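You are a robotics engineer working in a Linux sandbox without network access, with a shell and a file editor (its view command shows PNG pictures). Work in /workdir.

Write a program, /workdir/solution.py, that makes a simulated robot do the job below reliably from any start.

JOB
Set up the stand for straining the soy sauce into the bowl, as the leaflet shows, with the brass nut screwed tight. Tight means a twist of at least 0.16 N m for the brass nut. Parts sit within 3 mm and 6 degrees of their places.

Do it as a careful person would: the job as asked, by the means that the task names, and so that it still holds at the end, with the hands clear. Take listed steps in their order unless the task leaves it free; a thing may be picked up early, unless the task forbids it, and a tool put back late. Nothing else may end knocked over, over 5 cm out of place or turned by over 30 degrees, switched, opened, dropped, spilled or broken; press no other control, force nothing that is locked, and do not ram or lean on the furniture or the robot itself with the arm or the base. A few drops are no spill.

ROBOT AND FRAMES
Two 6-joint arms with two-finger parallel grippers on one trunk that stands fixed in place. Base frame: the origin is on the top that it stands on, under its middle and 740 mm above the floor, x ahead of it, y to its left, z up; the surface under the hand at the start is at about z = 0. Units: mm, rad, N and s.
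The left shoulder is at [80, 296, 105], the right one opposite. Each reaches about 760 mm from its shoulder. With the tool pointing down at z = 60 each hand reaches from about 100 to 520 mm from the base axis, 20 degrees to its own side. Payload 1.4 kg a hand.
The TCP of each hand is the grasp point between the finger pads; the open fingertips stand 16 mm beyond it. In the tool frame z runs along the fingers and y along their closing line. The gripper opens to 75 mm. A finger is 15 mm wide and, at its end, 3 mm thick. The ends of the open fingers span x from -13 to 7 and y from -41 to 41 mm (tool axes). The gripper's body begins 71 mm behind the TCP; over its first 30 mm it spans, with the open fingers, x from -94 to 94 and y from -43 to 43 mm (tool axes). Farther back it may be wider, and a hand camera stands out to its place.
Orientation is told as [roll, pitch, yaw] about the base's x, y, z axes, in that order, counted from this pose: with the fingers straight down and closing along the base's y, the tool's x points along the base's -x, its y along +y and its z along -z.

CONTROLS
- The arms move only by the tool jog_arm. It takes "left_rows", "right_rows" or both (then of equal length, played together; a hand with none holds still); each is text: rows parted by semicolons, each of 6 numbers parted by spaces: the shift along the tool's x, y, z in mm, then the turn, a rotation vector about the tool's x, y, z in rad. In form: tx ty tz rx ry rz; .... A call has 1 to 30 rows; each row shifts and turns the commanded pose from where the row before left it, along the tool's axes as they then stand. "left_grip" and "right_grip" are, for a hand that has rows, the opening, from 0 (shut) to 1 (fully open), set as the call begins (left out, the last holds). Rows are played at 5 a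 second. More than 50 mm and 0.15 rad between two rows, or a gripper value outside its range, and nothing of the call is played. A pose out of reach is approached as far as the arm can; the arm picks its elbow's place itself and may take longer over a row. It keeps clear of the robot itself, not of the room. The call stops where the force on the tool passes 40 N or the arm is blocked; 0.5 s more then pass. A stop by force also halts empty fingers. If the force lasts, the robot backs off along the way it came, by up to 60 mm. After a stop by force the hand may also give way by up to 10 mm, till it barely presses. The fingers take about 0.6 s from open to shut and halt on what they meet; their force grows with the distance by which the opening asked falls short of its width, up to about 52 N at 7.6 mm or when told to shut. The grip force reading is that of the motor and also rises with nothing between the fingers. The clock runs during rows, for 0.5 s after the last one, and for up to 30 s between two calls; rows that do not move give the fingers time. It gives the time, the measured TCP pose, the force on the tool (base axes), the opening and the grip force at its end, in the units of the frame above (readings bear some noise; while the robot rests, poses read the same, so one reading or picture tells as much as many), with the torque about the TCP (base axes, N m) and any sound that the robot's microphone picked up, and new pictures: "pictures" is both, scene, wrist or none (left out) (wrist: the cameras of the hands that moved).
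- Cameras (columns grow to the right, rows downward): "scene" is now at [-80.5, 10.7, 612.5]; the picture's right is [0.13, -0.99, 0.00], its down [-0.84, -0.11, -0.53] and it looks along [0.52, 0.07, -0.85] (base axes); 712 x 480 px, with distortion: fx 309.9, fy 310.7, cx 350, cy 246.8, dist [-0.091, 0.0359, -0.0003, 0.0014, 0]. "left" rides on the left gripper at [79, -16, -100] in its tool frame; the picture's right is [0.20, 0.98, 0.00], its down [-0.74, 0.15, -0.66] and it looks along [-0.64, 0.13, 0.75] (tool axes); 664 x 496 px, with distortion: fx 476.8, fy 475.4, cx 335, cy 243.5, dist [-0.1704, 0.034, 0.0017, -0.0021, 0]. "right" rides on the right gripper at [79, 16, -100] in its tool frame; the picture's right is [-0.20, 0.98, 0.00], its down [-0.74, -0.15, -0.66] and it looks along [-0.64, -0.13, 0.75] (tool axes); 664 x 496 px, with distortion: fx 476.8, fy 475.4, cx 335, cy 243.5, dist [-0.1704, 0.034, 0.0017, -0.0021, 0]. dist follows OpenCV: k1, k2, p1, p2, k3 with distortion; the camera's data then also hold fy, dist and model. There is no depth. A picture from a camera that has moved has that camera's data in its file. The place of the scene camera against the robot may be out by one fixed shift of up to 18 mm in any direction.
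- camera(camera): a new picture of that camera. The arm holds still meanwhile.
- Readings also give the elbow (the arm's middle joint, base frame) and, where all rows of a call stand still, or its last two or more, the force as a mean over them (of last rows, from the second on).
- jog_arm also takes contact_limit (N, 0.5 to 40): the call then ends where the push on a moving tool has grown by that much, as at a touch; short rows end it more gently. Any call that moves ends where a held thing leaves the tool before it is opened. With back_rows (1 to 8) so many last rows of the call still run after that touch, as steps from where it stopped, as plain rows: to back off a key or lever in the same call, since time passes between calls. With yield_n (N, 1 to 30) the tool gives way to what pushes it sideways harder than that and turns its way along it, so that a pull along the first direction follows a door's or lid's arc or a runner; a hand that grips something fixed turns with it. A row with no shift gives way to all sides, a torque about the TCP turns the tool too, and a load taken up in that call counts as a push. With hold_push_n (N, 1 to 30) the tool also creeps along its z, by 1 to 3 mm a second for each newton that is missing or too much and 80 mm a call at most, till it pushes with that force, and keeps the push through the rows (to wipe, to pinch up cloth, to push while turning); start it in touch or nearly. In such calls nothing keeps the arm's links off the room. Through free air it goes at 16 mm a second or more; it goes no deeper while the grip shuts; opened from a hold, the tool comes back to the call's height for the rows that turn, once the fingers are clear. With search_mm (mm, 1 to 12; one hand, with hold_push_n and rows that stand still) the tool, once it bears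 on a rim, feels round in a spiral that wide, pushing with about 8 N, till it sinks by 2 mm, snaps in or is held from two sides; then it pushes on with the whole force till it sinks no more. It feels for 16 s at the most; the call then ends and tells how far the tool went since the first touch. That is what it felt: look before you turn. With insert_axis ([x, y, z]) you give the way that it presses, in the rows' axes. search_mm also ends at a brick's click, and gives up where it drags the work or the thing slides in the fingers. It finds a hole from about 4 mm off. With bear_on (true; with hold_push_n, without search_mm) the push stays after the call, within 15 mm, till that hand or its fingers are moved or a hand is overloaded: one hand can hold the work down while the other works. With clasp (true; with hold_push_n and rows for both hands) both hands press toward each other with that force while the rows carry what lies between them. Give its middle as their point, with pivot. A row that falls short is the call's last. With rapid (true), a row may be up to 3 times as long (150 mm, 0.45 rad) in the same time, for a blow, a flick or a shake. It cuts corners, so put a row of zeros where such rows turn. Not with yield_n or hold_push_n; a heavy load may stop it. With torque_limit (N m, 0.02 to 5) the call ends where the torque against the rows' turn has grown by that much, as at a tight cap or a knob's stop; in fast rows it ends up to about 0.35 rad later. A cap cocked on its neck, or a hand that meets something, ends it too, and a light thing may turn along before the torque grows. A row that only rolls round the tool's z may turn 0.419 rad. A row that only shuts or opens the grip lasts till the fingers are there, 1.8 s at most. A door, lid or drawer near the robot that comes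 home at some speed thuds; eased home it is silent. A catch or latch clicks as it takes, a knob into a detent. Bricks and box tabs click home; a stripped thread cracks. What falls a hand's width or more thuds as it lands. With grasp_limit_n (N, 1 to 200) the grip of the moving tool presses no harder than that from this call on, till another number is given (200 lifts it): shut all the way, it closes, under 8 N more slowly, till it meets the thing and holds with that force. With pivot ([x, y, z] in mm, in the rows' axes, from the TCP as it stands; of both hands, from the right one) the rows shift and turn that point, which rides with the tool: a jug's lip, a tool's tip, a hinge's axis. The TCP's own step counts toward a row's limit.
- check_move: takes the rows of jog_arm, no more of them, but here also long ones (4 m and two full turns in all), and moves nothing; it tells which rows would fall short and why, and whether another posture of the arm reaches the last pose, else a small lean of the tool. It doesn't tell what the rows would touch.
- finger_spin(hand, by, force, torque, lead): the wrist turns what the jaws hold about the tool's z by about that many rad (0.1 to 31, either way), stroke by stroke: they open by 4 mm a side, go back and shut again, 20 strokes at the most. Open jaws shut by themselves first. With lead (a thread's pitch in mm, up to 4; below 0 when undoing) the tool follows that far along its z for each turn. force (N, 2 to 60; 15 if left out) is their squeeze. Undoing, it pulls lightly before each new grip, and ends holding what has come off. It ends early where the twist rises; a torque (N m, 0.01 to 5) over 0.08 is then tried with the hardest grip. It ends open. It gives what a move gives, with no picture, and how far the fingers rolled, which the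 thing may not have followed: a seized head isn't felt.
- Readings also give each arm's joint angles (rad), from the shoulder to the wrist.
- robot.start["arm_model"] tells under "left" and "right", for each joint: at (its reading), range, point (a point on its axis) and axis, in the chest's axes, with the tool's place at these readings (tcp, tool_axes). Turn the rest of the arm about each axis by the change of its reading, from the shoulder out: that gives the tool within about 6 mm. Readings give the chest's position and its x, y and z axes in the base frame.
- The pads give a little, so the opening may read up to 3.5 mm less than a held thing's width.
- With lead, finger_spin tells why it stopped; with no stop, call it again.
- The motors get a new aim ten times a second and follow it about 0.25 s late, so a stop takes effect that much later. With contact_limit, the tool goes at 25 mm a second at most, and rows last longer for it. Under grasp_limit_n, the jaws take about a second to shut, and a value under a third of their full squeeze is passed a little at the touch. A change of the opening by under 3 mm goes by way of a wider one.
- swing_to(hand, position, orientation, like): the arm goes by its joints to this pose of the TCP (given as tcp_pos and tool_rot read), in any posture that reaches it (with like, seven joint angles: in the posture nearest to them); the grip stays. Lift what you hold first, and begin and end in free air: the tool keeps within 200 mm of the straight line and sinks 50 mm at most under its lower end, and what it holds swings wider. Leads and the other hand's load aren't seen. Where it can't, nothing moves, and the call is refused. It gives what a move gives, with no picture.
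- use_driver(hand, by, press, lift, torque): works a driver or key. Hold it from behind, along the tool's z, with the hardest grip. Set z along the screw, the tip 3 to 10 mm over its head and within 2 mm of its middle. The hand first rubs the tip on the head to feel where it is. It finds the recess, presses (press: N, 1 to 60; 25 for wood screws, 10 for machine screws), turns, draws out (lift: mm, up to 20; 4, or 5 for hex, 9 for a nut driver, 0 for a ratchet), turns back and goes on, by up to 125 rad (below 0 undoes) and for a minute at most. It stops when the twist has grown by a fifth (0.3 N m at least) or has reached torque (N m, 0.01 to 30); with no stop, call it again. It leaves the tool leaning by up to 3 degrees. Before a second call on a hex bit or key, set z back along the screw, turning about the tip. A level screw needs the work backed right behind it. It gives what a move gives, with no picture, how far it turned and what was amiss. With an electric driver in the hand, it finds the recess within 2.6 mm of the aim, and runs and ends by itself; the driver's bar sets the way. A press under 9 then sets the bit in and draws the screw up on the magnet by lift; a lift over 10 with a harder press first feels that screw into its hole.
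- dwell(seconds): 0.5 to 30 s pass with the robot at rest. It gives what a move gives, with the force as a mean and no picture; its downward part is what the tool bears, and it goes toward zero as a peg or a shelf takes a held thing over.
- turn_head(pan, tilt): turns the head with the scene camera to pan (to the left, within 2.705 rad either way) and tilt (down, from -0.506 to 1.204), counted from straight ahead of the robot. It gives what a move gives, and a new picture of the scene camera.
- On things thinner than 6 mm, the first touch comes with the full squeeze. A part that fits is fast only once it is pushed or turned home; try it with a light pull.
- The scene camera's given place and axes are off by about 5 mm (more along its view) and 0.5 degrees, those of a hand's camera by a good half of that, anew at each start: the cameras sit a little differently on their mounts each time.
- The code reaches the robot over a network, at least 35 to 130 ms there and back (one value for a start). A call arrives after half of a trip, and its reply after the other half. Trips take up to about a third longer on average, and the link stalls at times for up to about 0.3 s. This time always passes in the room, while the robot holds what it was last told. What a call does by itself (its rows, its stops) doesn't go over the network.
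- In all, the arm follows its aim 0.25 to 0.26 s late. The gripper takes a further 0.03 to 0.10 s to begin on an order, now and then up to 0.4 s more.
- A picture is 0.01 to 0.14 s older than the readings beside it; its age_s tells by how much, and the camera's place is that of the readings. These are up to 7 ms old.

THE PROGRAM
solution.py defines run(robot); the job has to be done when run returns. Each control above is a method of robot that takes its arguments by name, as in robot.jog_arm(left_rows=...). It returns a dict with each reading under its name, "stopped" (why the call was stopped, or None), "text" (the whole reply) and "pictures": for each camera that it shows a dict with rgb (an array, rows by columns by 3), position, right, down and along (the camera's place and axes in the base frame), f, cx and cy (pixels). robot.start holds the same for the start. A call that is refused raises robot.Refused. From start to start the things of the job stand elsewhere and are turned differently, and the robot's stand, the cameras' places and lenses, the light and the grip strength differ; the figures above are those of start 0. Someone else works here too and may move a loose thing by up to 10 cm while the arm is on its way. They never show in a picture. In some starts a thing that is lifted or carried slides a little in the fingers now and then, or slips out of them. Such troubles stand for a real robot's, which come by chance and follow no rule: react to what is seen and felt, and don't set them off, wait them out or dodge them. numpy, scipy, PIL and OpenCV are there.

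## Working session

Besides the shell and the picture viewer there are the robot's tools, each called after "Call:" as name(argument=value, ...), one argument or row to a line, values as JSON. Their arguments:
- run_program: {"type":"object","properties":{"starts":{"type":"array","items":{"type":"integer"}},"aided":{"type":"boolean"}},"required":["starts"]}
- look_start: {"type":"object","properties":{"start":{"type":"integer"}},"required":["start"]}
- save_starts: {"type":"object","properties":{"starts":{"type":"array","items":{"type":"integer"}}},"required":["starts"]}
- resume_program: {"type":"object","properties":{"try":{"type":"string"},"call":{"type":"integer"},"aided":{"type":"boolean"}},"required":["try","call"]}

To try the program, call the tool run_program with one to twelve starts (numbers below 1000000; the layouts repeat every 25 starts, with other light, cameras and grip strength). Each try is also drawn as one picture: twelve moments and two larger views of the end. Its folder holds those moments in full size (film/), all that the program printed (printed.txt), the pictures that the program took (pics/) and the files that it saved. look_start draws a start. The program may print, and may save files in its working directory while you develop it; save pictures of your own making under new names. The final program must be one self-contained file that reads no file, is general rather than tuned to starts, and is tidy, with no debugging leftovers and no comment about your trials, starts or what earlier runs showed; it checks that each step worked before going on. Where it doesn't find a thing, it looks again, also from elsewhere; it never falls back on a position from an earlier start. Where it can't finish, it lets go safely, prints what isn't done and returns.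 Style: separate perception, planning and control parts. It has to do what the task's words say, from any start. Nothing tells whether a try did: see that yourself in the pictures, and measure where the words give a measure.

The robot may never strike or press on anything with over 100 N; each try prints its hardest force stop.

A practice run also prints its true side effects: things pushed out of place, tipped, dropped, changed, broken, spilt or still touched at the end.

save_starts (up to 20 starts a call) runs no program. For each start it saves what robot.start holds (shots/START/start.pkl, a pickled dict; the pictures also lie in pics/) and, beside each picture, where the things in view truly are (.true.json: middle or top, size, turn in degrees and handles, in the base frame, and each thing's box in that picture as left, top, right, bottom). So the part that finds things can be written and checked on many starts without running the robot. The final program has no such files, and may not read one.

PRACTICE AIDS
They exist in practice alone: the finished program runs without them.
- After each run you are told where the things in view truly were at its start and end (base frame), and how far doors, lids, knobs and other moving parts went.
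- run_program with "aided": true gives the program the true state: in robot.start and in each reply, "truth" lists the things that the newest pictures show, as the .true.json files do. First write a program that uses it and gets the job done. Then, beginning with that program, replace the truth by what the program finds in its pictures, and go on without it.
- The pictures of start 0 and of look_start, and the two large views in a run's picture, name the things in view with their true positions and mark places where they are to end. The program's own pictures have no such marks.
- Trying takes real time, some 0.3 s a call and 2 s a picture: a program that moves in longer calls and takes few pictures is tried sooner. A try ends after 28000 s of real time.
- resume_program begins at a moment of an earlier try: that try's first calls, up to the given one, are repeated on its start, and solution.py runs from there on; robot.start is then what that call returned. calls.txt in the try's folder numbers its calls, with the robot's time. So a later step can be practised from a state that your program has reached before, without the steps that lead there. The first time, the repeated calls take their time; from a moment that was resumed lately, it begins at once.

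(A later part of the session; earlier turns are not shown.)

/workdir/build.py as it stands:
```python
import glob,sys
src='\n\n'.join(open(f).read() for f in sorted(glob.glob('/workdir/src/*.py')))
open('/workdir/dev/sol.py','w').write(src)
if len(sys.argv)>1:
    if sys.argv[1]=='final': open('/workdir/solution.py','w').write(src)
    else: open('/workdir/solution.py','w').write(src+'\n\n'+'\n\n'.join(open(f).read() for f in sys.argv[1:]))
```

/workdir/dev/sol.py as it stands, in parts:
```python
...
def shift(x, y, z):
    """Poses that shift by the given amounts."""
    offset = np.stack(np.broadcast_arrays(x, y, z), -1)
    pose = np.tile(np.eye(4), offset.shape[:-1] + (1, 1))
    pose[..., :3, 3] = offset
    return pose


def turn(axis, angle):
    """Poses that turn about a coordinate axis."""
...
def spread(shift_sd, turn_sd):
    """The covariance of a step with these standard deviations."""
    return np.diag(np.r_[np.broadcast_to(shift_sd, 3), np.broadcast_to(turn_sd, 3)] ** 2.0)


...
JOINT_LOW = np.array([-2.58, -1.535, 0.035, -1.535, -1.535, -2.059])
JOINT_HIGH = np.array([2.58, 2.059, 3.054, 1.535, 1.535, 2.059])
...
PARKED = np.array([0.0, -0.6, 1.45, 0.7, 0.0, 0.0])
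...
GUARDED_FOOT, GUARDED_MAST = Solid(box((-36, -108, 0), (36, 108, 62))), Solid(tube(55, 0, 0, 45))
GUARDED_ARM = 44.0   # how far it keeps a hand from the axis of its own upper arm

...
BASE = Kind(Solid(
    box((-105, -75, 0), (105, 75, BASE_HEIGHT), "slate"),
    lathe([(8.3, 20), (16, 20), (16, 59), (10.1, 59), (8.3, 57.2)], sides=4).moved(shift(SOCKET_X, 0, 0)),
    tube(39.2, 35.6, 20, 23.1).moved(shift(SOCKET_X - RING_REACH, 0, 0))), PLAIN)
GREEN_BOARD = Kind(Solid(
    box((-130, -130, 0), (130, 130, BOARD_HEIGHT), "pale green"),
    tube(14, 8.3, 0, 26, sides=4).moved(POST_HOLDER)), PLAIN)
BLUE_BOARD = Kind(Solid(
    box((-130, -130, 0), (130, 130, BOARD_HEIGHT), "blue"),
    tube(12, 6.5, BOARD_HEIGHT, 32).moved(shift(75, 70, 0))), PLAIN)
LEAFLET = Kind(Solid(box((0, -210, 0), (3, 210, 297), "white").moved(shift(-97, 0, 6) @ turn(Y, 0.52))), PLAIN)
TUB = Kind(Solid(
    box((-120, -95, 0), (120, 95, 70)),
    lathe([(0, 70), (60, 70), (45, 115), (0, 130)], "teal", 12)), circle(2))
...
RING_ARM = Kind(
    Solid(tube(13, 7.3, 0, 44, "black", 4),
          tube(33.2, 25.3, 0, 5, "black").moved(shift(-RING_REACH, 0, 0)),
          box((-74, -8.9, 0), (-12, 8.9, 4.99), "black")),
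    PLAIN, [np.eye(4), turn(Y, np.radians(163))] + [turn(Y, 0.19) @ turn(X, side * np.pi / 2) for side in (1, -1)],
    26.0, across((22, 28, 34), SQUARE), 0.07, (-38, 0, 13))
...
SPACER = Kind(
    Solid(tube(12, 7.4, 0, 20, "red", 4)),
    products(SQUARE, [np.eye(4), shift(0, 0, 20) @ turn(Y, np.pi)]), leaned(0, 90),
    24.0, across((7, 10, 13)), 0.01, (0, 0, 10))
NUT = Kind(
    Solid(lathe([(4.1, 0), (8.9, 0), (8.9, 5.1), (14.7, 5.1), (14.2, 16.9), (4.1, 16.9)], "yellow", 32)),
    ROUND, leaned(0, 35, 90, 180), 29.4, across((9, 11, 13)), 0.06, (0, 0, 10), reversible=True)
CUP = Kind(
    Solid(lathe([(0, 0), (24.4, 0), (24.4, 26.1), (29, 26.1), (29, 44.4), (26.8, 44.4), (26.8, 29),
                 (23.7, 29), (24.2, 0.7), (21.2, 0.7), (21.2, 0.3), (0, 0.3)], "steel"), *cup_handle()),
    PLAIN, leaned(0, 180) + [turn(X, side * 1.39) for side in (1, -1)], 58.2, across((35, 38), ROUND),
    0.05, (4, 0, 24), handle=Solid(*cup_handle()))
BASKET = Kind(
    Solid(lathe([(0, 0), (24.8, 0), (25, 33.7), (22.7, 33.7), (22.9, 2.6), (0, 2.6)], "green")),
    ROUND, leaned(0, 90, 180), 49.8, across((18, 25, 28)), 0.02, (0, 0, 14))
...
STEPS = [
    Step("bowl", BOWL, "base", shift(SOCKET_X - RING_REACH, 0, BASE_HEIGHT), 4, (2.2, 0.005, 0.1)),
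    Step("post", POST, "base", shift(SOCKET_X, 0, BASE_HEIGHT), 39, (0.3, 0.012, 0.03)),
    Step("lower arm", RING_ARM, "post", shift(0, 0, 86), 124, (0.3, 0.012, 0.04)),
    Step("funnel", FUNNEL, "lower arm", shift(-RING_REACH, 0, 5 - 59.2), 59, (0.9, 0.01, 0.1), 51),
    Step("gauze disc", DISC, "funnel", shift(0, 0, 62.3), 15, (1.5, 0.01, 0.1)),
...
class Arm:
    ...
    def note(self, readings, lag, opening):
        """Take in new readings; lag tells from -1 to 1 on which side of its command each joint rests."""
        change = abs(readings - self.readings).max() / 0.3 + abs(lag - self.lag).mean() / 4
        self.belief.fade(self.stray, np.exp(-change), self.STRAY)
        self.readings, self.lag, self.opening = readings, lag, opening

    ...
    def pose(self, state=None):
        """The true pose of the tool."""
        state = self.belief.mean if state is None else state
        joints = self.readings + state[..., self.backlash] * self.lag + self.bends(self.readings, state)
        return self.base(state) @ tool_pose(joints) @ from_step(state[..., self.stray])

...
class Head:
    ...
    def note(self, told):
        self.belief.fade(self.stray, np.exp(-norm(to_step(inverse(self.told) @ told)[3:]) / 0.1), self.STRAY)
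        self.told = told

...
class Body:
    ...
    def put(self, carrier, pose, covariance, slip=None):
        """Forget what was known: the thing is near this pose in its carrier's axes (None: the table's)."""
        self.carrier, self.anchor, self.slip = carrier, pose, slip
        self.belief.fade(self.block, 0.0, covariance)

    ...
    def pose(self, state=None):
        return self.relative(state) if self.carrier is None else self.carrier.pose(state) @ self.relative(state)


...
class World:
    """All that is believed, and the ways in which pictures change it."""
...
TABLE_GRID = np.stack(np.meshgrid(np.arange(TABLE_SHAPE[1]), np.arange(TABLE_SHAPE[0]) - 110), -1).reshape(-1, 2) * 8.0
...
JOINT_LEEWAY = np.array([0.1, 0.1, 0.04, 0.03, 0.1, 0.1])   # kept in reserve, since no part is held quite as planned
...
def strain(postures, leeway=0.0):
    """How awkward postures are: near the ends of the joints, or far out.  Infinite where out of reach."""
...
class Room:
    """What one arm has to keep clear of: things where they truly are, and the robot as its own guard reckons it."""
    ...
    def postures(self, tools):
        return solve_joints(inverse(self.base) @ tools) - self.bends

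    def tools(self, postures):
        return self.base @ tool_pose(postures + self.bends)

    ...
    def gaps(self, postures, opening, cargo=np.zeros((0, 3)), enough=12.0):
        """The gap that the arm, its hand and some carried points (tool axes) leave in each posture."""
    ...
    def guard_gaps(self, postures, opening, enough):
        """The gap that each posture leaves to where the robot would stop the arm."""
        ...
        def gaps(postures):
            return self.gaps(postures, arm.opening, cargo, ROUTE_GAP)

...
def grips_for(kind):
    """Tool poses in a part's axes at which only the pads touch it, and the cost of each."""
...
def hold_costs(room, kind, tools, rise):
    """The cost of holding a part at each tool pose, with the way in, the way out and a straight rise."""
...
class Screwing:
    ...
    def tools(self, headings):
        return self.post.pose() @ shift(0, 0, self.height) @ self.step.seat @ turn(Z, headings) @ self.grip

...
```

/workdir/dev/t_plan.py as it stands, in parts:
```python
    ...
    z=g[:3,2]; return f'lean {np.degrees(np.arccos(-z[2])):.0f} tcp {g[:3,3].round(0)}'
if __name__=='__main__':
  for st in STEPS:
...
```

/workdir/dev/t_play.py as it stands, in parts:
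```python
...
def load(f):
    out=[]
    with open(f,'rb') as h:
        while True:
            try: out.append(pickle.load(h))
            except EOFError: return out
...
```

```bash
cd /workdir; cat src/50_control.py; cat src/36_world.py | sed -n 1,140p
```

```text
# =============================================================================
# Control: soft joints with friction
# =============================================================================

STIFFNESS = np.array([80.0, 80.0, 80.0, 10.0, 10.0, 10.0])                # N m / rad
DRY_FRICTION = np.array([0.0053, 0.007, 0.008, 0.009, 0.010, 0.012])      # rad of lag
LOAD_FRICTION = np.array([0.0, 0.0018, 0.0019, 0.010, 0.006, 0.0])        # rad of lag per N m carried
SAG = np.array([0.0, 0.00033, 0.00062, 0.0014, 0.010, 0.0])               # rad per N m of the arm's own weight
ROW_LIMIT = np.array([48.0, 0.145])                                       # mm and rad a row
RUN_UP = np.array([0.01, 0.015, 0.015, 0.015, -0.02, 0.02])               # rad that get a joint sliding smoothly
NO_FORCE = np.zeros(3)


def step_sizes(joints):
    """The shift and the turn of the tool between successive postures."""
    poses = tool_pose(joints)
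    return norm(to_step(inverse(poses[:-1]) @ poses[1:]).reshape(-1, 2, 3))


def paced(corners, pace):
    """Postures along a path of straight joint moves, one for each row; pace is a share of the top speed."""
    share = np.linspace(0, 1, 12, endpoint=False)[:, None]
    dense = np.vstack([a + (b - a) * share for a, b in zip(corners, corners[1:])] + [corners[-1]])
    time = np.r_[0, np.cumsum((step_sizes(dense) / (pace * ROW_LIMIT)).max(1) + 1e-9)]
    rows = np.r_[0.5, np.ones(int(time[-1])), 0.6, 0.3, 0.1]
    marks = np.cumsum(rows) / rows.sum() * time[-1]
    return np.stack([np.interp(marks, time, column) for column in dense.T], 1)


def between(start, end, count):
    """Poses evenly along the straight way from one pose to another, without the first."""
    shares = np.arange(1, count + 1)[:, None] / count
    return start @ from_step(shares * to_step(inverse(start) @ end))


def error_weights(tool, point):
    """Turns a step of the tool into a weighted error at a point that rides with it; sideways counts most."""
    return np.diag([1, 1, 0.4, 50, 50, 50]) @ block_diag(tool[:3, :3], tool[:3, :3]) @ adjoint(shift(*-point))


class Leads:
    """Learns for each joint by how much its command must lead: a steady bias, and a factor on its friction."""
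    SCATTER = 0.0035

    def __init__(self):
        self.mean = np.tile([0.0, 1.0], (6, 1))
        self.covariance = np.tile(np.diag([0.004, 0.2]) ** 2, (6, 1, 1))

    def loosen(self, bias, factor):
        self.covariance[:, 0, 0] += np.square(bias)
        self.covariance[:, 1, 1] += factor ** 2

    def learn(self, rubbing, short):
        """Take in how far each joint fell short after moving against a signed friction (0 if it stood)."""
        slopes = np.c_[rubbing != 0, rubbing]
        shared = np.einsum("jab,jb->ja", self.covariance, slopes)
        gains = shared / ((shared * slopes).sum(1) + self.SCATTER ** 2)[:, None]
        self.mean += gains * np.clip(short, -0.04, 0.04)[:, None]
        self.mean[:, 1] = np.clip(self.mean[:, 1], 0.4, 2.0)
        self.covariance -= gains[:, :, None] * shared[:, None]


class Hand:
    """Drives one arm: leads each joint by its friction and its load, so that it comes to rest where wanted."""

    def __init__(self, rig, arm):
        self.rig, self.arm, self.side = rig, arm, arm.side
        self.command = read_joints(rig.reply, self.side)
        self.way = np.zeros(6)   # the direction in which each joint last moved
        self.leads = Leads()

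    def note(self, reply):
        readings = read_joints(reply, self.side)
        lag = (self.neutral(readings) - self.command) / (self.friction(readings) * self.leads.mean[:, 1])
        self.arm.note(readings, np.clip(lag, -1, 1), reply[self.side + "_gripper_width"])

    def friction(self, joints):
        return DRY_FRICTION + LOAD_FRICTION * abs(weight_torques(joints) + self.arm.load_torques(joints))

    def neutral(self, joints):
        """The commands that just bear the weights in some postures."""
        return joints - SAG * weight_torques(joints) - self.arm.load_torques(joints) / STIFFNESS + self.leads.mean[:, 0]

    def led(self, path, ways):
        """The commands that bring the joints to some postures, moving in the given directions."""
        return self.neutral(path) + ways * (self.friction(path) * self.leads.mean[:, 1] + self.arm.play)

    def take_load(self, body):
        """Reckon with a held thing's weight from now on, or with none."""
        before = self.arm.load_torques(self.arm.posture)
        self.arm.load = body
        self.leads.mean[:, 0] *= body is not None
        self.leads.loosen(0.4 * abs(self.arm.load_torques(self.arm.posture) - before) / STIFFNESS, 0.0)

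    def rows_for(self, commands):
        """The rows of jog_arm for joint commands, split where they are too long, and the command after each."""
        corners = np.vstack([self.command, commands])
        while len(long := np.nonzero((step_sizes(corners) > ROW_LIMIT).any(1))[0]):
            corners = np.insert(corners, long + 1, (corners[long] + corners[long + 1]) / 2, 0)
        poses = tool_pose(corners)
        return [" ".join(f"{value:.5f}" for value in row) for row in to_step(inverse(poses[:-1]) @ poses[1:])], corners[1:]

    def send(self, commands, **options):
        rows, commands = self.rows_for(np.clip(commands, JOINT_LOW, JOINT_HIGH))
        for first in range(0, len(rows), 30):
            self.command = commands[first:first + 30][-1]
            reply = self.rig.call("jog_arm", **{self.side + "_rows": ";".join(rows[first:first + 30])}, **options)
            if reply["stopped"] or "out of reach" in reply["text"]:
                why, arrived = reply["stopped"] or "a row fell short", self.has_reached(commands[-1])
                self.resync()
                if arrived and "blocked" in why:   # an arm that droops far counts as blocked once it rests
                    return
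                raise Setback(f"the {self.side} arm was stopped: {why}")

    def has_reached(self, command):
        """Whether the joints lag no more behind a command than their friction accounts for."""
        return (abs(self.neutral(self.arm.readings) - command) < 2 * self.friction(self.arm.readings) + 0.01).all()

    def resync(self):
        """Command the arm to where it stands, or a little back, so that the command is known again."""
        self.way = np.zeros(6)
        for back in (0, 12, 25):
            self.command = self.neutral(solve_joints(tool_pose(self.arm.readings) @ shift(0, 0, -back)))
            pose = ARM_FEET[self.side] @ tool_pose(self.command) @ inverse(DOWN)
            with suppress(Setback):
                self.rig.call("swing_to", hand=self.side, position=pose[:3, 3].tolist(),
                              orientation=Rotation.from_matrix(pose[:3, :3]).as_euler("xyz").tolist(),
                              like=self.rig.reply[self.side + "_joint angles"])
                return
        self.command = self.neutral(self.arm.readings)

    def follow(self, path, force=NO_FORCE, free=True, **options):
        """Follow postures, one a row, pushing with a force; free: touching nothing, so that errors can be learnt from."""
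        if not np.isfinite(path).all():
            raise Setback(f"the {self.side} arm cannot reach so far")
        marks, ways = self.arm.posture, []
        for posture in path:
            moving = abs(posture - marks) > 0.0012
            self.way, marks = np.where(moving, np.sign(posture - marks), self.way), np.where(moving, posture, marks)
            ways.append(self.way)
        moved = marks != self.arm.posture
        self.leads.loosen(0.001 + 0.003 * min(abs(path[-1] - self.arm.posture).max(), 1), 0.03)
        self.send(self.led(path, np.array(ways)) + tool_torques(path, np.zeros(3), force) / STIFFNESS, **options)
        if free:
            self.leads.learn(moved * self.way * self.friction(path[-1]), path[-1] - self.arm.posture)

    def travel(self, corners):
        """Go through free air by some postures."""
        self.follow(paced(corners, 0.5 if self.arm.load else 0.8))

    def glide(self, tool, speed=40.0, free=True):
        """Go straight to a pose of the tool, at so many mm a second."""
        start = self.arm.pose()
        size = norm(to_step(inverse(start) @ tool).reshape(2, 3)) @ (1, 120)
        path = self.arm.posture_for(between(start, tool, 1 + int(5 * size / speed)))
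        self.follow(np.vstack([path, path[-1]]), free=free)

    def trim(self, tool, point, tolerance, tries=4):
        """Bring a point that rides with the tool to where it is at a pose, moving as few joints as will do it."""
        subsets, weights = np.array(list(itertools.product((0, 1), repeat=6))), error_weights(tool, point)
        for _ in range(tries):
            posture = self.arm.posture
            error, slopes = weights @ to_step(inverse(self.arm.pose()) @ tool), weights @ tool_slopes(posture)
            changes = np.linalg.pinv(slopes * subsets[:, None]) @ error
            risks = norm(changes @ slopes.T - error) ** 2 + subsets @ norm(0.002 * slopes.T) ** 2
            if norm(error) < tolerance or risks.argmin() == 0:
                return
            chosen, change = subsets[risks.argmin()] > 0, changes[risks.argmin()]
            self.way = np.where(chosen, np.sign(change), self.way)
            self.leads.loosen(0.002 * chosen, 0.02)
            self.send(np.tile(np.where(chosen, self.led(posture + change, self.way), self.command), (2, 1)))
            self.leads.learn(chosen * self.way * self.friction(posture), posture + change - self.arm.posture)

    def swoop(self, tool, point, drop, free=True):
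        """Bring a point of the tool straight down to where it is at a pose.

        Each joint either slides steadily or is set beforehand and stands still,
        so that the errors repeat and can be learnt.
        """
        goal, weights = self.arm.posture_for(tool), error_weights(tool, point)
        if not np.isfinite(goal).all():
            raise Setback(f"the {self.side} arm cannot reach so far")
        slopes, upward = weights @ tool_slopes(goal), weights[:, :3] @ tool[2, :3]
        sliding = abs(np.linalg.pinv(slopes) @ upward) > 0.0015
        descent = goal + np.linspace(drop, 0, 1 + round(drop / 2.5))[:, None] * (np.linalg.pinv(slopes * sliding) @ upward)
        run_up = descent[0] + np.array([1, 1, 0.5])[:, None] * RUN_UP * ~sliding
        self.leads.loosen(0.003 * free, 0.0)
        self.follow(np.vstack([run_up, descent, goal]), free=free)

    def relax(self):
        """Take the strain out of the joints, leaving the tool where it is."""
        self.way = np.zeros(6)
        self.send(self.neutral(self.arm.posture)[None])

    def set_opening(self, opening, **options):
        grip = float(np.clip(opening / FULL_OPENING, 0, 1))
        self.send(self.command[None], **{self.side + "_grip": grip}, **options)

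    def close(self, force):
        self.set_opening(0.0, grasp_limit_n=force)


class Rig:
    """The robot's controls; every reply is passed on to the world's beliefs."""

    def __init__(self, robot, world):
        self.robot, self.world, self.reply = robot, world, robot.start
        self.hands = {side: Hand(self, arm) for side, arm in world.arms.items()}
        for hand in self.hands.values():
            hand.note(self.reply)

    def call(self, control, **arguments):
        try:
            reply = getattr(self.robot, control)(**arguments)
        except self.robot.Refused as refusal:
            raise Setback(f"{control} was refused: {refusal}") from refusal
        if "left_joint angles" in reply:
            self.reply = reply
            for hand in self.hands.values():
                hand.note(reply)
        return reply

    def picture(self, name):
        return self.call("camera", camera=name)["pictures"][name]

    def other(self, hand):
        return next(other for other in self.hands.values() if other is not hand)

    def go(self, hand, posture):
        """Take an arm round all obstacles to a posture."""
        if abs(hand.arm.posture - posture).max() > 0.03:
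            hand.travel(Room(self.world, hand.arm).route(posture))

    def park(self, hand):
        self.go(hand, PARKED)

    def unfold(self):
        """Raise both arms from where they start, without knowing yet what stands near them."""
        for hand in self.hands.values():
            hand.resync()
            start = hand.arm.posture
            hand.travel([start, start - (0, 0.6, 0, 0, 0, 0), PARKED])
SEEN = 0.45     # the share of a thing's outline that must lie on edges for a picture to bear it out
BELIED = 0.38   # the share under which a close picture shows that it is not there
PLAIN_HANDLE = 0.13   # how far a handle must stand out in a picture to count as seen


class World:
    """All that is believed, and the ways in which pictures change it."""

    def __init__(self):
        self.belief = Filter()
        self.arms = {side: Arm(self.belief, side) for side in SIDES}
        self.head = Head(self.belief)
        self.bodies = []
        self.casts = {}           # each camera's colour cast, as each of its pictures had it
        self.table_depth = None   # how far inside the table's edge each spot of the grid lies

    def add(self, kind):
        self.bodies.append(Body(self.belief, kind))
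        return self.bodies[-1]

    def view(self, name, picture):
        """A picture with the robot's own parts masked out."""
        view = View(picture)
        view.source = self.arms.get(name, self.head)
        self.recall(view)
        for arm in self.arms.values():
            view.covered |= arm_mask(view, arm)
        self.casts.setdefault(name, []).append(view.daylight())
        view.white = np.median(self.casts[name], 0)
        return view

    def align_fingers(self, arm, picture):
        """Learn how a hand's camera sits from a picture of its empty fingers against a plain background."""
        def poses_of(state):
            return inverse(arm.lens(state))[..., None, :, :]

        view, solid = View(picture), finger_solid(arm.opening)
        view.covered[rack_row(view, arm):] = True
        poses, slopes = self.belief.linearise(poses_of)
        noise = spread(0.15, 0.002)
        fit = Fit(view, [solid], poses, slopes @ self.belief.covariance @ slopes.T + noise).solve()
        if fit.support[0] > 0.4:
            self.belief.absorb(poses_of, noise, fit)
        return fit.support[0]

    def top_at(self, spots):
        """The height of the table, board or base at each spot."""
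        heights = np.zeros(len(spots))
        for body in self.bodies:
            if body.solid in FLAT_SOLIDS:
                slab = body.solid.pieces[0]
                inside = slab.distance(apply(inverse(body.pose()), np.c_[spots, np.full(len(spots), 4.0)])) < 0
                heights[inside] = slab.vertices[:, 2].max()
        return heights

    def ground(self, body):
        """Take in that a loose part touches the top under it, unless it plainly lies on something else."""
        pose, vertices = body.pose(), body.solid.vertices
        points = apply(pose, vertices)
        gaps = points[:, 2] - np.min([self.top_at(points[:, :2] + aside) for aside in 3 * SQUARE[:, :2, 0]], 0)
        if -8 < gaps.min() < 4.5:
            slopes = np.r_[pose[2, :3], np.cross(vertices[gaps.argmin()], pose[2, :3])]
            self.belief.constrain(body.block, slopes, -gaps.min(), 0.6)

    def is_open(self, spots, skip=()):
        """Which spots are in front of the leaflet and not taken by the robot or by a known thing."""
        free = norm(spots) > 65
        for foot in ARM_FEET.values():
            free &= (abs(spots - foot[:2, 3]) > FOOT.pieces[0].vertices.max(0)[:2]).any(1)
        for body in self.bodies:
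            if body in skip or body.solid in FLAT_SOLIDS or body.carrier is not None:
                continue
            if body.kind is LEAFLET:
                x, y, _ = apply(inverse(body.pose()), np.c_[spots, np.zeros(len(spots))]).T
                free &= (x < body.solid.low[0]) | ((abs(y) > body.solid.high[1]) & (x < 0))
            else:
                hull = ConvexHull(apply(body.pose(), body.solid.vertices)[:, :2]).equations
                free &= (spots @ hull[:, :2].T + hull[:, 2]).max(1) > (-12 if body.kind in (RING_ARM, POST) else 5)
        return free

    def recall(self, view):
        """Turn the believed scene camera to where it was for a picture."""
        if view.source is self.head:
            self.head.note(view.told_pose)

    def placed(self, view, skip=()):
        """Solids and their poses in a camera's axes, for all things but some."""
        seen = inverse(view.source.camera())
        return [(body.solid, seen @ body.pose()) for body in self.bodies if body not in skip]

    def in_view(self, view, body):
        points = apply(inverse(view.source.camera()) @ body.pose(), body.solid.cloud)
        return view.shows(points).sum() >= 5

    def register(self, view, bodies):
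        """Fit things to a picture and learn from those that it bears out.  Returns each one's support."""
        self.recall(view)
        bodies = [body for body in bodies if self.in_view(view, body)]
        verdict = {}
        while bodies:
            def poses_of(state):
                return inverse(view.source.camera(state))[..., None, :, :] @ np.stack([b.pose(state) for b in bodies], -3)

            poses, slopes = self.belief.linearise(poses_of)
            noise = block_diag(*[fit_noise(view, body.solid, pose) for body, pose in zip(bodies, poses)])
            steady = slopes @ self.belief.covariance @ slopes.T + noise
            slips = {body: slopes[:, body.block] @ body.slip @ slopes[:, body.block].T
                     for body in self.bodies if body.slip is not None}
            fit = Fit(view, [body.solid for body in bodies], poses, steady + sum(slips.values()),
                      self.placed(view, bodies)).solve()
            verdict.update({body: support for body, support, count in zip(bodies, fit.support, fit.counts) if count >= 25})
            good = (fit.support >= SEEN) & (fit.counts >= 10)
            if good.all():
                for body in slipped(fit, steady, slips):
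                    body.loosen()
                self.belief.absorb(poses_of, noise, fit)
                view.source.looks += 1
                for body in bodies:
                    if body.is_loose:
                        self.ground(body)
                break
            bodies = list(itertools.compress(bodies, good))
        return verdict

    def relocate(self, view, body, candidates, covariance, least=0.6):
        """Seek a carried thing near some poses in its carrier's axes.  Returns whether it was found."""
        carrier = inverse(view.source.camera()) @ body.carrier.pose()
        fits = [Fit(view, [body.solid], pose[None], covariance, self.placed(view, [body])).solve(tries=1)
                for pose in carrier @ candidates]
        best = max(fits, key=lambda fit: fit.support[0] * fit.counts[0] / (fit.counts[0] + 20))
        if best.support[0] < least or best.counts[0] < 25:
            return False
        body.put(body.carrier, inverse(carrier) @ best.poses[0], covariance, body.slip)
        return self.register(view, [body]).get(body, 0.0) >= SEEN

    def orient(self, view, body):
        """Turn a round thing to where a picture shows its handle, if it has one.  Returns whether its heading is sure."""
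        if body.kind.handle is None:
            return True
        turns = circle(120)
```

```bash
cd /workdir; python3 build.py >/dev/null; cd dev; cat t_plan.py | head -30; cat > t_919.py <<'E'
from show import *
import time
def mk(sp=(136,-277,6)):
    W=World(); T={}
    def add(n,k,p,car=None):
        b=W.add(k); b.put(None,p,spread(1,.01)); b.trusted=True; T[n]=b
    base=shift(360,-230,0)
    add('base',BASE,base); add('g',GREEN_BOARD,shift(365,20,0)); add('b',BLUE_BOARD,shift(365,-480,0))
    add('leaf',LEAFLET,shift(620,-420,0)); add('tub',TUB,shift(445,-740,0))
    P={'base':base}
    for s in STEPS[:5]:
        P[s.part]=P[s.host]@s.seat; add(s.part,s.kind,P[s.part])
    add('upper arm',RING_ARM,shift(425,15,8)); add('cup',CUP,shift(241,-394,8)); add('nut',NUT,shift(200,-76,0)); add('basket',BASKET,shift(355,-599,8))
    add('spacer',SPACER,shift(sp[0],sp[1],0)@turn(Z,np.radians(sp[2])))
    for a in W.arms.values(): a.note(PARKED.copy(),np.zeros(6),75.0); a.looks=10
    W.table_depth=np.where((TABLE_GRID[:,0]>20)&(TABLE_GRID[:,0]<650),100.,0)
    return W,T,P
if __name__=='__main__':
    W,T,P=mk(); part=T['spacer']
    grips,gc=grips_for(SPACER); tools=(part.pose()@SPACER.symmetry@grips[:,None]).reshape(-1,4,4); tools=tools[tools[:,2,2]<0.2]
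    print(len(tools))
    for side,arm in W.arms.items():
        room=Room(W,arm,[part],alone=True,tight=True)
        q=room.postures(tools); ok=np.isfinite(strain(q,JOINT_LEEWAY)); print(side,'ik',np.isfinite(q).all(1).sum(),'strain',ok.sum())
        hard=((q>JOINT_LOW)&(q<JOINT_HIGH)).all(1); print('hard limits',hard.sum())
        for nm,m in (('ok',ok),('hard',hard)):
          if m.any():
            g=room.gaps(q[m],42); gg=room.guard_gaps(q[m],42,12.)
            i=np.argsort(-g)[:6]; print(nm,np.round(g[i],1),np.round(gg[i],1)); print(np.round(q[m][i],2)); print(np.round(tools[m][i][:,:3,2],2))
        print('hold',np.isfinite(hold_costs(room,SPACER,tools,30.)).sum())
E
python3 t_919.py
```

```text
from tru import *
import sys
def world_of(s):
    W=World(); TH={}
    for t in truth(survey_log(s)):
        k=KN[t['name']]; b=W.add(k); b.trusted=k not in (TUB,LEAFLET); b.name=t['name']; b.put(None,tpose(t),spread(1,.01)); TH.setdefault(k,[]).append(b)
    gb=TH[GREEN_BOARD][0].pose()[:3,3]
    for k,o in ((BASE,(-5,-250)),(LEAFLET,(255,-440)),(TUB,(80,-760))):
        if k not in TH: b=W.add(k); b.trusted=k is BASE; b.put(None,shift(gb[0]+o[0],gb[1]+o[1],0),spread(1,.01)); TH[k]=[b]
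    for a in W.arms.values(): a.note(PARKED.copy(),np.zeros(6),75); a.looks=9
    g=TABLE_GRID; W.table_depth=np.minimum(np.minimum(g[:,0]-20,700-g[:,0]),780-abs(g[:,1]))
    return W,TH
def desc(k,g):
    z=g[:3,2]; return f'lean {np.degrees(np.arccos(-z[2])):.0f} tcp {g[:3,3].round(0)}'
if __name__=='__main__':
  for st in STEPS:
    t0=time.time(); print(st.part,len(grips_for(st.kind)[0]),f'{time.time()-t0:.1f}s')
  for s in map(int,sys.argv[1:]):
    W,TH=world_of(s); N={'base':TH[BASE][0]}; print('== layout',s,N['base'].pose()[:2,3])
    for st in STEPS:
        if not TH.get(st.kind): print('  missing',st.part); b=W.add(st.kind); b.put(N[st.host],st.seat,spread(1,.01)); N[st.part]=b; continue
        b=N[st.part]=TH[st.kind].pop(0); t0=time.time(); out=''
        try:
            T=Transfer(W,b,N[st.host].pose()@st.seat,st.travel+HOVER,[]); nf={sd:int(np.isfinite(v).sum()) for sd,v in T.onward.items()}
            for it in range(3):
                side,tool=T.pick(LIFT+(20 if st.kind is POST else 0)); a=W.arms[side]
                R=Room(W,a); a.opening=opening_for(st.kind); q=R.postures(tool@shift(0,0,-STAND_OFF)); r1=R.route(q)
                g0=Room(W,a,[b]).gaps(R.postures(tool)[None],a.opening)[0]
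                b.put(a,inverse(tool)@b.pose(),spread(1,.01)); a.load=b; a.note(a.posture_for(shift(0,0,LIFT+(20 if st.kind is POST else 0))@tool),np.zeros(6),st.kind.width)
                stop,pose=T.destination(side); t2=pose@inverse(b.relative()); R=Room(W,a); q2=R.postures(shift(0,0,stop.rise)@t2); r2=R.route(q2)
1404
left ik 286 strain 144
hard limits 144
ok [-21.  -21.  -21.7 -21.7 -32.1 -32.1] [-21.  -21.  -21.7 -21.7 -25.6 -25.6]
[[-1.44  1.02  0.82  0.77 -0.01  0.02]
 [-1.44  1.02  0.82  0.77 -0.01  0.02]
 [-1.44  1.02  0.83  0.76 -0.01  0.02]
 [-1.44  1.02  0.83  0.76 -0.01  0.02]
 [-1.43  0.64  1.75 -0.31 -0.03  0.02]
 [-1.43  0.64  1.75 -0.31 -0.03  0.02]]
[[ 0.05 -0.5  -0.87]
 [ 0.05 -0.5  -0.87]
 [ 0.05 -0.5  -0.87]
 [ 0.05 -0.5  -0.87]
 [ 0.09 -0.86 -0.5 ]
 [ 0.09 -0.86 -0.5 ]]
hard [-21.  -21.  -21.7 -21.7 -32.1 -32.1] [-21.  -21.  -21.7 -21.7 -25.6 -25.6]
[[-1.44  1.02  0.82  0.77 -0.01  0.02]
 [-1.44  1.02  0.82  0.77 -0.01  0.02]
 [-1.44  1.02  0.83  0.76 -0.01  0.02]
 [-1.44  1.02  0.83  0.76 -0.01  0.02]
 [-1.43  0.64  1.75 -0.31 -0.03  0.02]
 [-1.43  0.64  1.75 -0.31 -0.03  0.02]]
[[ 0.05 -0.5  -0.87]
 [ 0.05 -0.5  -0.87]
 [ 0.05 -0.5  -0.87]
 [ 0.05 -0.5  -0.87]
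 [ 0.09 -0.86 -0.5 ]
 [ 0.09 -0.86 -0.5 ]]
hold 0
right ik 1404 strain 567
hard limits 616
ok [-12.5 -12.5 -13.3 -13.3 -14.1 -14.1] [-12.5 -12.5 -13.  -13.  -13.1 -13.1]
[[-0.96  0.16  2.59  1.09  0.35  0.37]
 [-0.96  0.16  2.59  1.09  0.35  0.37]
 [-0.86 -0.17  2.67  1.07  0.29  0.54]
 [-0.86 -0.17  2.67  1.07  0.29  0.54]
 [-0.95  0.15  2.61  1.08  0.36  0.38]
 [-0.95  0.15  2.61  1.08  0.36  0.38]]
[[-0.07  0.7  -0.71]
 [-0.07  0.7  -0.71]
 [-0.05  0.5  -0.87]
 [-0.05  0.5  -0.87]
 [-0.07  0.7  -0.71]
 [-0.07  0.7  -0.71]]
hard [-12.5 -12.5 -13.3 -13.3 -14.1 -14.1] [-12.5 -12.5 -13.  -13.  -13.1 -13.1]
[[-0.96  0.16  2.59  1.09  0.35  0.37]
 [-0.96  0.16  2.59  1.09  0.35  0.37]
 [-0.86 -0.17  2.67  1.07  0.29  0.54]
 [-0.86 -0.17  2.67  1.07  0.29  0.54]
 [-0.95  0.15  2.61  1.08  0.36  0.38]
 [-0.95  0.15  2.61  1.08  0.36  0.38]]
[[-0.07  0.7  -0.71]
 [-0.07  0.7  -0.71]
 [-0.05  0.5  -0.87]
 [-0.05  0.5  -0.87]
 [-0.07  0.7  -0.71]
 [-0.07  0.7  -0.71]]
hold 0
```

```bash
cd /workdir/dev; cat > t_919b.py <<'E'
from t_919 import *
import sol
W,T,P=mk(); part=T['spacer']
grips,gc=grips_for(SPACER)
for d in (0,15,-15,25,-25,35,-35,45):
    tools=(part.pose()@turn(Z,np.radians(d))@SPACER.symmetry@grips[:,None]).reshape(-1,4,4); tools=tools[tools[:,2,2]<0.2]
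    for side,arm in W.arms.items():
        room=Room(W,arm,[part],alone=True,tight=True)
        q=room.postures(tools); m=np.isfinite(strain(q,JOINT_LEEWAY))
        if not m.any(): continue
        g=room.gaps(q[m],42); gg=room.guard_gaps(q[m],42,12.)
        h=np.isfinite(hold_costs(room,SPACER,tools,30.)).sum()
        room.guard_gaps=lambda p,o,e: np.full(len(p),99.)
        ph=room.gaps(q[m],42); i=np.argsort(-np.minimum(ph,gg+10))[0]
        print(d,side,'best',g.max().round(1),'phys',ph.max().round(1),'guard',gg.max().round(1),'hold',h,'| joint',ph[i].round(1),gg[i].round(1),q[m][i].round(2),tools[m][i][:3,2].round(2))
E
python3 t_919b.py; grep -n "def hand_spheres" -A32 ../src/*.py | cut -d- -f3- | head -50
```

```text
0 left best -21.0 phys -15.3 guard -15.2 hold 0 | joint -15.3 -21.7 [-1.44  1.02  0.83  0.76 -0.01  0.02] [ 0.05 -0.5  -0.87]
0 right best -12.5 phys 6.6 guard 12.0 hold 0 | joint -7.8 -18.4 [ 0.99 -0.47  2.65  1.11 -0.13 -0.67] [ 0.02 -0.21 -0.98]
15 left best -39.5 phys -39.5 guard -18.2 hold 0 | joint -39.5 -36.5 [-1.51  0.65  1.83 -0.49  0.28 -0.13] [ 0.33 -0.85 -0.41]
15 right best -4.8 phys 6.6 guard 12.0 hold 0 | joint -4.4 -4.9 [-0.65 -0.09  2.63  1.05  0.27  0.49] [-0.18  0.47 -0.87]
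-15 left best -25.3 phys -16.4 guard -7.7 hold 0 | joint -25.3 -23.8 [-1.36  0.66  1.7  -0.26 -0.32  0.19] [-0.14 -0.86 -0.5 ]
-15 right best -9.2 phys 6.6 guard 12.0 hold 0 | joint -0.3 -10.5 [ 0.85 -0.4   2.63  1.07 -0.11 -0.56] [-0.03 -0.21 -0.98]
25 left best -21.6 phys -15.3 guard 12.0 hold 0 | joint -15.3 -25.5 [-1.52  0.76  1.38  0.21  0.36 -0.34] [ 0.38 -0.64 -0.67]
25 right best -3.4 phys 6.6 guard 11.5 hold 0 | joint -1.3 -9.9 [-0.45 -0.32  2.61  1.1   0.17  0.56] [-0.16  0.26 -0.95]
-25 left best -25.3 phys -16.6 guard 3.3 hold 0 | joint -18.8 -25.7 [-1.63  1.17  0.58  1.03  0.89 -1.13] [ 0.76 -0.26 -0.59]
-25 right best -3.3 phys 7.0 guard 12.0 hold 0 | joint 4.0 -5.8 [ 0.07 -0.58  2.65  1.05 -0.    0.4 ] [ 0. -0. -1.]
35 left best -11.1 phys -11.1 guard 10.7 hold 0 | joint -11.1 -6.4 [-1.26  1.    0.93  0.71 -0.84  0.95] [-0.61 -0.53 -0.59]
35 right best -0.7 phys 6.6 guard 11.4 hold 0 | joint 6.0 -2.4 [-0.35 -0.28  2.58  1.09  0.15  0.49] [-0.2   0.23 -0.95]
-35 left best -19.5 phys -15.1 guard 5.9 hold 0 | joint -16.6 -19.5 [-1.3   0.78  1.38  0.19 -0.6   0.52] [-0.39 -0.71 -0.59]
-35 right best 2.2 phys 6.6 guard 12.0 hold 12 | joint 6.2 2.2 [-0.11 -0.34  2.57  1.08  0.08  0.39] [-0.18  0.1  -0.98]
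45 left best -12.2 phys -11.1 guard 8.6 hold 0 | joint -11.1 -12.2 [-1.27  0.86  1.21  0.4  -0.74  0.72] [-0.51 -0.63 -0.59]
45 right best 5.2 phys 6.6 guard 12.0 hold 7 | joint 6.2 -3.0 [-0.2  -0.37  2.59  1.09  0.1   0.47] [-0.16  0.13 -0.98]
../src/20_robot.py:137:def hand_spheres(side, opening):
    """Spheres (centres in tool axes, radii) that cover a hand, or either hand if side is None."""
    finger = []
    for z in (16, 12, 7, 1, -6, -14, -22, -30, -38, -46, -54, -62):
        front, back, inner, outer = (np.interp(-z, -FINGER[:, 0], FINGER[:, i]) for i in range(1, 5))
        back -= 8 * np.exp(-((z + 42) / 12) ** 2)
        layers = np.linspace(inner, outer, 2 if z > -30 else 3) + opening / 2
        across = np.linspace(back, front, 3 + int((front - back) / 14))
        finger += [(x, y, z, np.interp(-z, (0, 60), (0, 2.5))) for x in across for y in layers
                   if y in layers[[0, -1]] or x in across[[0, -1]]]
    rack = [(x, y, -75, 13) for x in np.linspace(-88, 0, 7) for y in np.linspace(-36, 36, 5)]
    rack += [(x, y * (opening / 2 + 15), -70, 12) for x in np.linspace(-88, 0, 6) for y in (-1, 1)]
    body = [(-44, 0, -105, 38), (-44, 0, -135, 38), (-88, 10, -92, 22), (-88, -10, -92, 22)]
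    for sign in [SIDES[side]] if side else SIDES.values():
        body += [(x, -x / 5 * sign, -104, 12) for x in (0, 20, 40, 60)] + [(81, -17 * sign, -101, 25)]
    spheres = np.vstack([finger, np.multiply(finger, (1, -1, 1, 1)), rack, body])
    return spheres[:, :3], spheres[:, 3]
```

```bash
cd /workdir/dev; cat x_dev.py | head -70; cat > t_stat.py <<'E'
from show import *
import glob,os,collections
runs=[r for r in sorted(glob.glob('/workdir/runs/0[34]*_*')) if os.path.exists(r+'/rec.pkl')]
print(len(runs),runs[0],runs[-1])
R=load(runs[-1]+'/rec.pkl'); print(collections.Counter(r['k'] for r in R))
for k in set(r['k'] for r in R):
    r=next(r for r in R if r['k']==k); print(k,{a:(type(b).__name__ if not isinstance(b,(str,int,float)) else b) for a,b in r.items()})
E
python3 t_stat.py; sed -n 1,200p ../src/34_belief.py | grep -n "class Body" -A55
```

```text
# ---- development wrapper: logs, checkpoints
import pickle, time, traceback, io, sys
np.set_printoptions(precision=1, suppress=True, linewidth=200)
class D: n=0; log=None; rec=None; t=0; scout=None; t0=time.time(); pic=None; truth={}; step=STEPS[0]
def say(*a):
    if D.log is None: D.log=open('log.txt','w'); D.rec=open('rec.pkl','wb')
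    print(f'[{D.n} {D.t:.0f}s]',*a,file=D.log,flush=True)
def nm(b): return next((k for k,v in D.scout.things.items() if v is b),'?')
def wrap(cls,name):
    def deco(f):
        old=getattr(cls,name); setattr(cls,name,lambda self,*a,**k: f(old,self,*a,**k))
    return deco
@wrap(Scout,'__init__')
def _(old,self,rig):
    old(self,rig); D.scout=self; say('start')
@wrap(Rig,'call')
def _(old,self,control,**k):
    D.n+=1
    if D.n>1800: raise RuntimeError('too many calls')
    r=old(self,control,**k); D.t=r.get('t',D.t)
    if r.get('pictures'): D.pic=(D.n,list(r['pictures'])[0])
    if r.get('stopped'): say('STOPPED',r['stopped'])
    for line in r.get('text','').split('\n'):
        if 'sound' in line.lower() or 'heard' in line.lower(): say('SOUND',line)
    if D.rec: pickle.dump(dict(k='call',n=D.n,control=control,args=k,rep={a:b for a,b in r.items() if a not in('pictures',)},cmd={s:h.command for s,h in self.hands.items()},post={s:h.arm.posture for s,h in self.hands.items()}),D.rec)
    return r
@wrap(World,'register')
def _(old,self,view,bodies,*a,**k):
    self.recall(view); c0=view.source.camera(); t0=time.time()
    v=old(self,view,bodies,*a,**k); c1=view.source.camera()
    held=''
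    for b in bodies:
        if isinstance(b.carrier,Arm) and b in v: held+=f' held {to_step(b.anchor@from_step(self.belief.mean[b.block])@inverse(b.anchor))*[1,1,1,1e3,1e3,1e3]}'
    say('  reg',D.pic,to_step(inverse(c0)@c1)*[1,1,1,1e3,1e3,1e3],f'{time.time()-t0:.1f}s',' '.join(f'{nm(b)[:7]}:{s:.2f}' for b,s in v.items()),held)
    pickle.dump(dict(k='reg',pic=D.pic,cam=c1,bodies=[(nm(b),b.pose()) for b in self.bodies],verdict={nm(b):s for b,s in v.items()},tools={s:(a.pose(),a.opening) for s,a in self.arms.items()}),D.rec); D.rec.flush()
    return v
@wrap(World,'relocate')
def _(old,self,view,body,*a,**k):
    p=body.pose(); r=old(self,view,body,*a,**k); say('RELOCATE',nm(body),r,to_step(inverse(p)@body.pose())*[1,1,1,1e3,1e3,1e3]); return r
@wrap(Body,'loosen')
def _(old,self,share=1.0):
    if share==1: say('SLIP',nm(self))
    old(self,share)
@wrap(World,'align_fingers')
def _(old,self,arm,p):
    s=old(self,arm,p); say('fingers',arm.side,f'{s:.2f}',self.belief.mean[arm.mount]*[1,1,1,1e3,1e3,1e3]); return s
@wrap(Scout,'note')
def _(old,self,name,kind,p):
    say('note',name,kind.centre(p),f'tilt {tilt_of(p):.2f}'); return old(self,name,kind,p)
@wrap(Scout,'confirm')
def _(old,self,view,name,*a):
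    s=old(self,view,name,*a); say('confirm',name,f'{s:.2f}',self.things[name].trusted); return s
@wrap(Scout,'seek')
def _(old,self,name,thorough):
    say('SEEK',name,thorough); return old(self,name,thorough)
@wrap(Scout,'aim')
def _(old,self,*a,**k):
    h=old(self,*a,**k)
    if h: c=h.arm.camera(); say('aim',h.side,a[0],'dir',np.round(c[:3,2],2).tolist(),f'range {norm(c[:3,3]-a[0]):.0f}')
    else: say('NO VIEWPOINT',a[0])
    return h
def err(h,tool):
    p=h.arm.pose(); return np.r_[p[:3,3]-tool[:3,3],to_step(p@inverse(tool))[3:]*1e3]
@wrap(Hand,'glide')
def _(old,self,tool,*a,**k):
    d=tool[:3,3]-self.arm.pose()[:3,3]; old(self,tool,*a,**k); say('glide',self.side,d,'err',err(self,tool),'F',self.rig.reply[self.side+'_force'],self.arm.opening)
@wrap(Hand,'trim')
def _(old,self,tool,point,*a,**k):
    n=D.n; old(self,tool,point,*a,**k); say('trim',D.n-n,'err',(apply(self.arm.pose(),point[None])-apply(tool,point[None]))[0],err(self,tool)[3:],'bias',self.leads.mean[:,0]*1e3,'f',np.round(self.leads.mean[:,1],2).tolist())
@wrap(Hand,'travel')
44 /workdir/runs/030_start400 /workdir/runs/041_start711
Counter({'call': 250, 'reg': 129})
reg {'k': 'reg', 'pic': 'tuple', 'cam': 'ndarray', 'bodies': 'list', 'verdict': 'dict', 'tools': 'dict'}
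call {'k': 'call', 'n': 328, 'control': 'jog_arm', 'args': 'dict', 'rep': 'dict', 'cmd': 'dict', 'post': 'dict'}
141:class Body:
142-    """A thing on the table, in a hand, or seated on another thing."""
143-
144-    def __init__(self, belief, kind):
145-        self.belief, self.kind, self.solid = belief, kind, kind.solid
146-        self.block = belief.add(np.eye(6))
147-        self.carrier, self.anchor = None, np.eye(4)
148-        self.slip = None   # the covariance of a sudden move on its carrier
149-        self.trusted = False
150-
151-    @property
152-    def is_loose(self):
153-        """Whether it is a part that is neither held nor seated."""
154-        return self.carrier is None and self.kind.width > 0
155-
156-    def put(self, carrier, pose, covariance, slip=None):
157-        """Forget what was known: the thing is near this pose in its carrier's axes (None: the table's)."""
158-        self.carrier, self.anchor, self.slip = carrier, pose, slip
159-        self.belief.fade(self.block, 0.0, covariance)
160-
161-    def loosen(self, share=1.0):
162-        """Allow for a share of a slip."""
163-        self.belief.covariance[self.block, self.block] += share ** 2 * self.slip
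164-
165-    def relative(self, state=None):
166-        state = self.belief.mean if state is None else state
167-        return self.anchor @ from_step(state[..., self.block])
168-
169-    def pose(self, state=None):
170-        return self.relative(state) if self.carrier is None else self.carrier.pose(state) @ self.relative(state)
```

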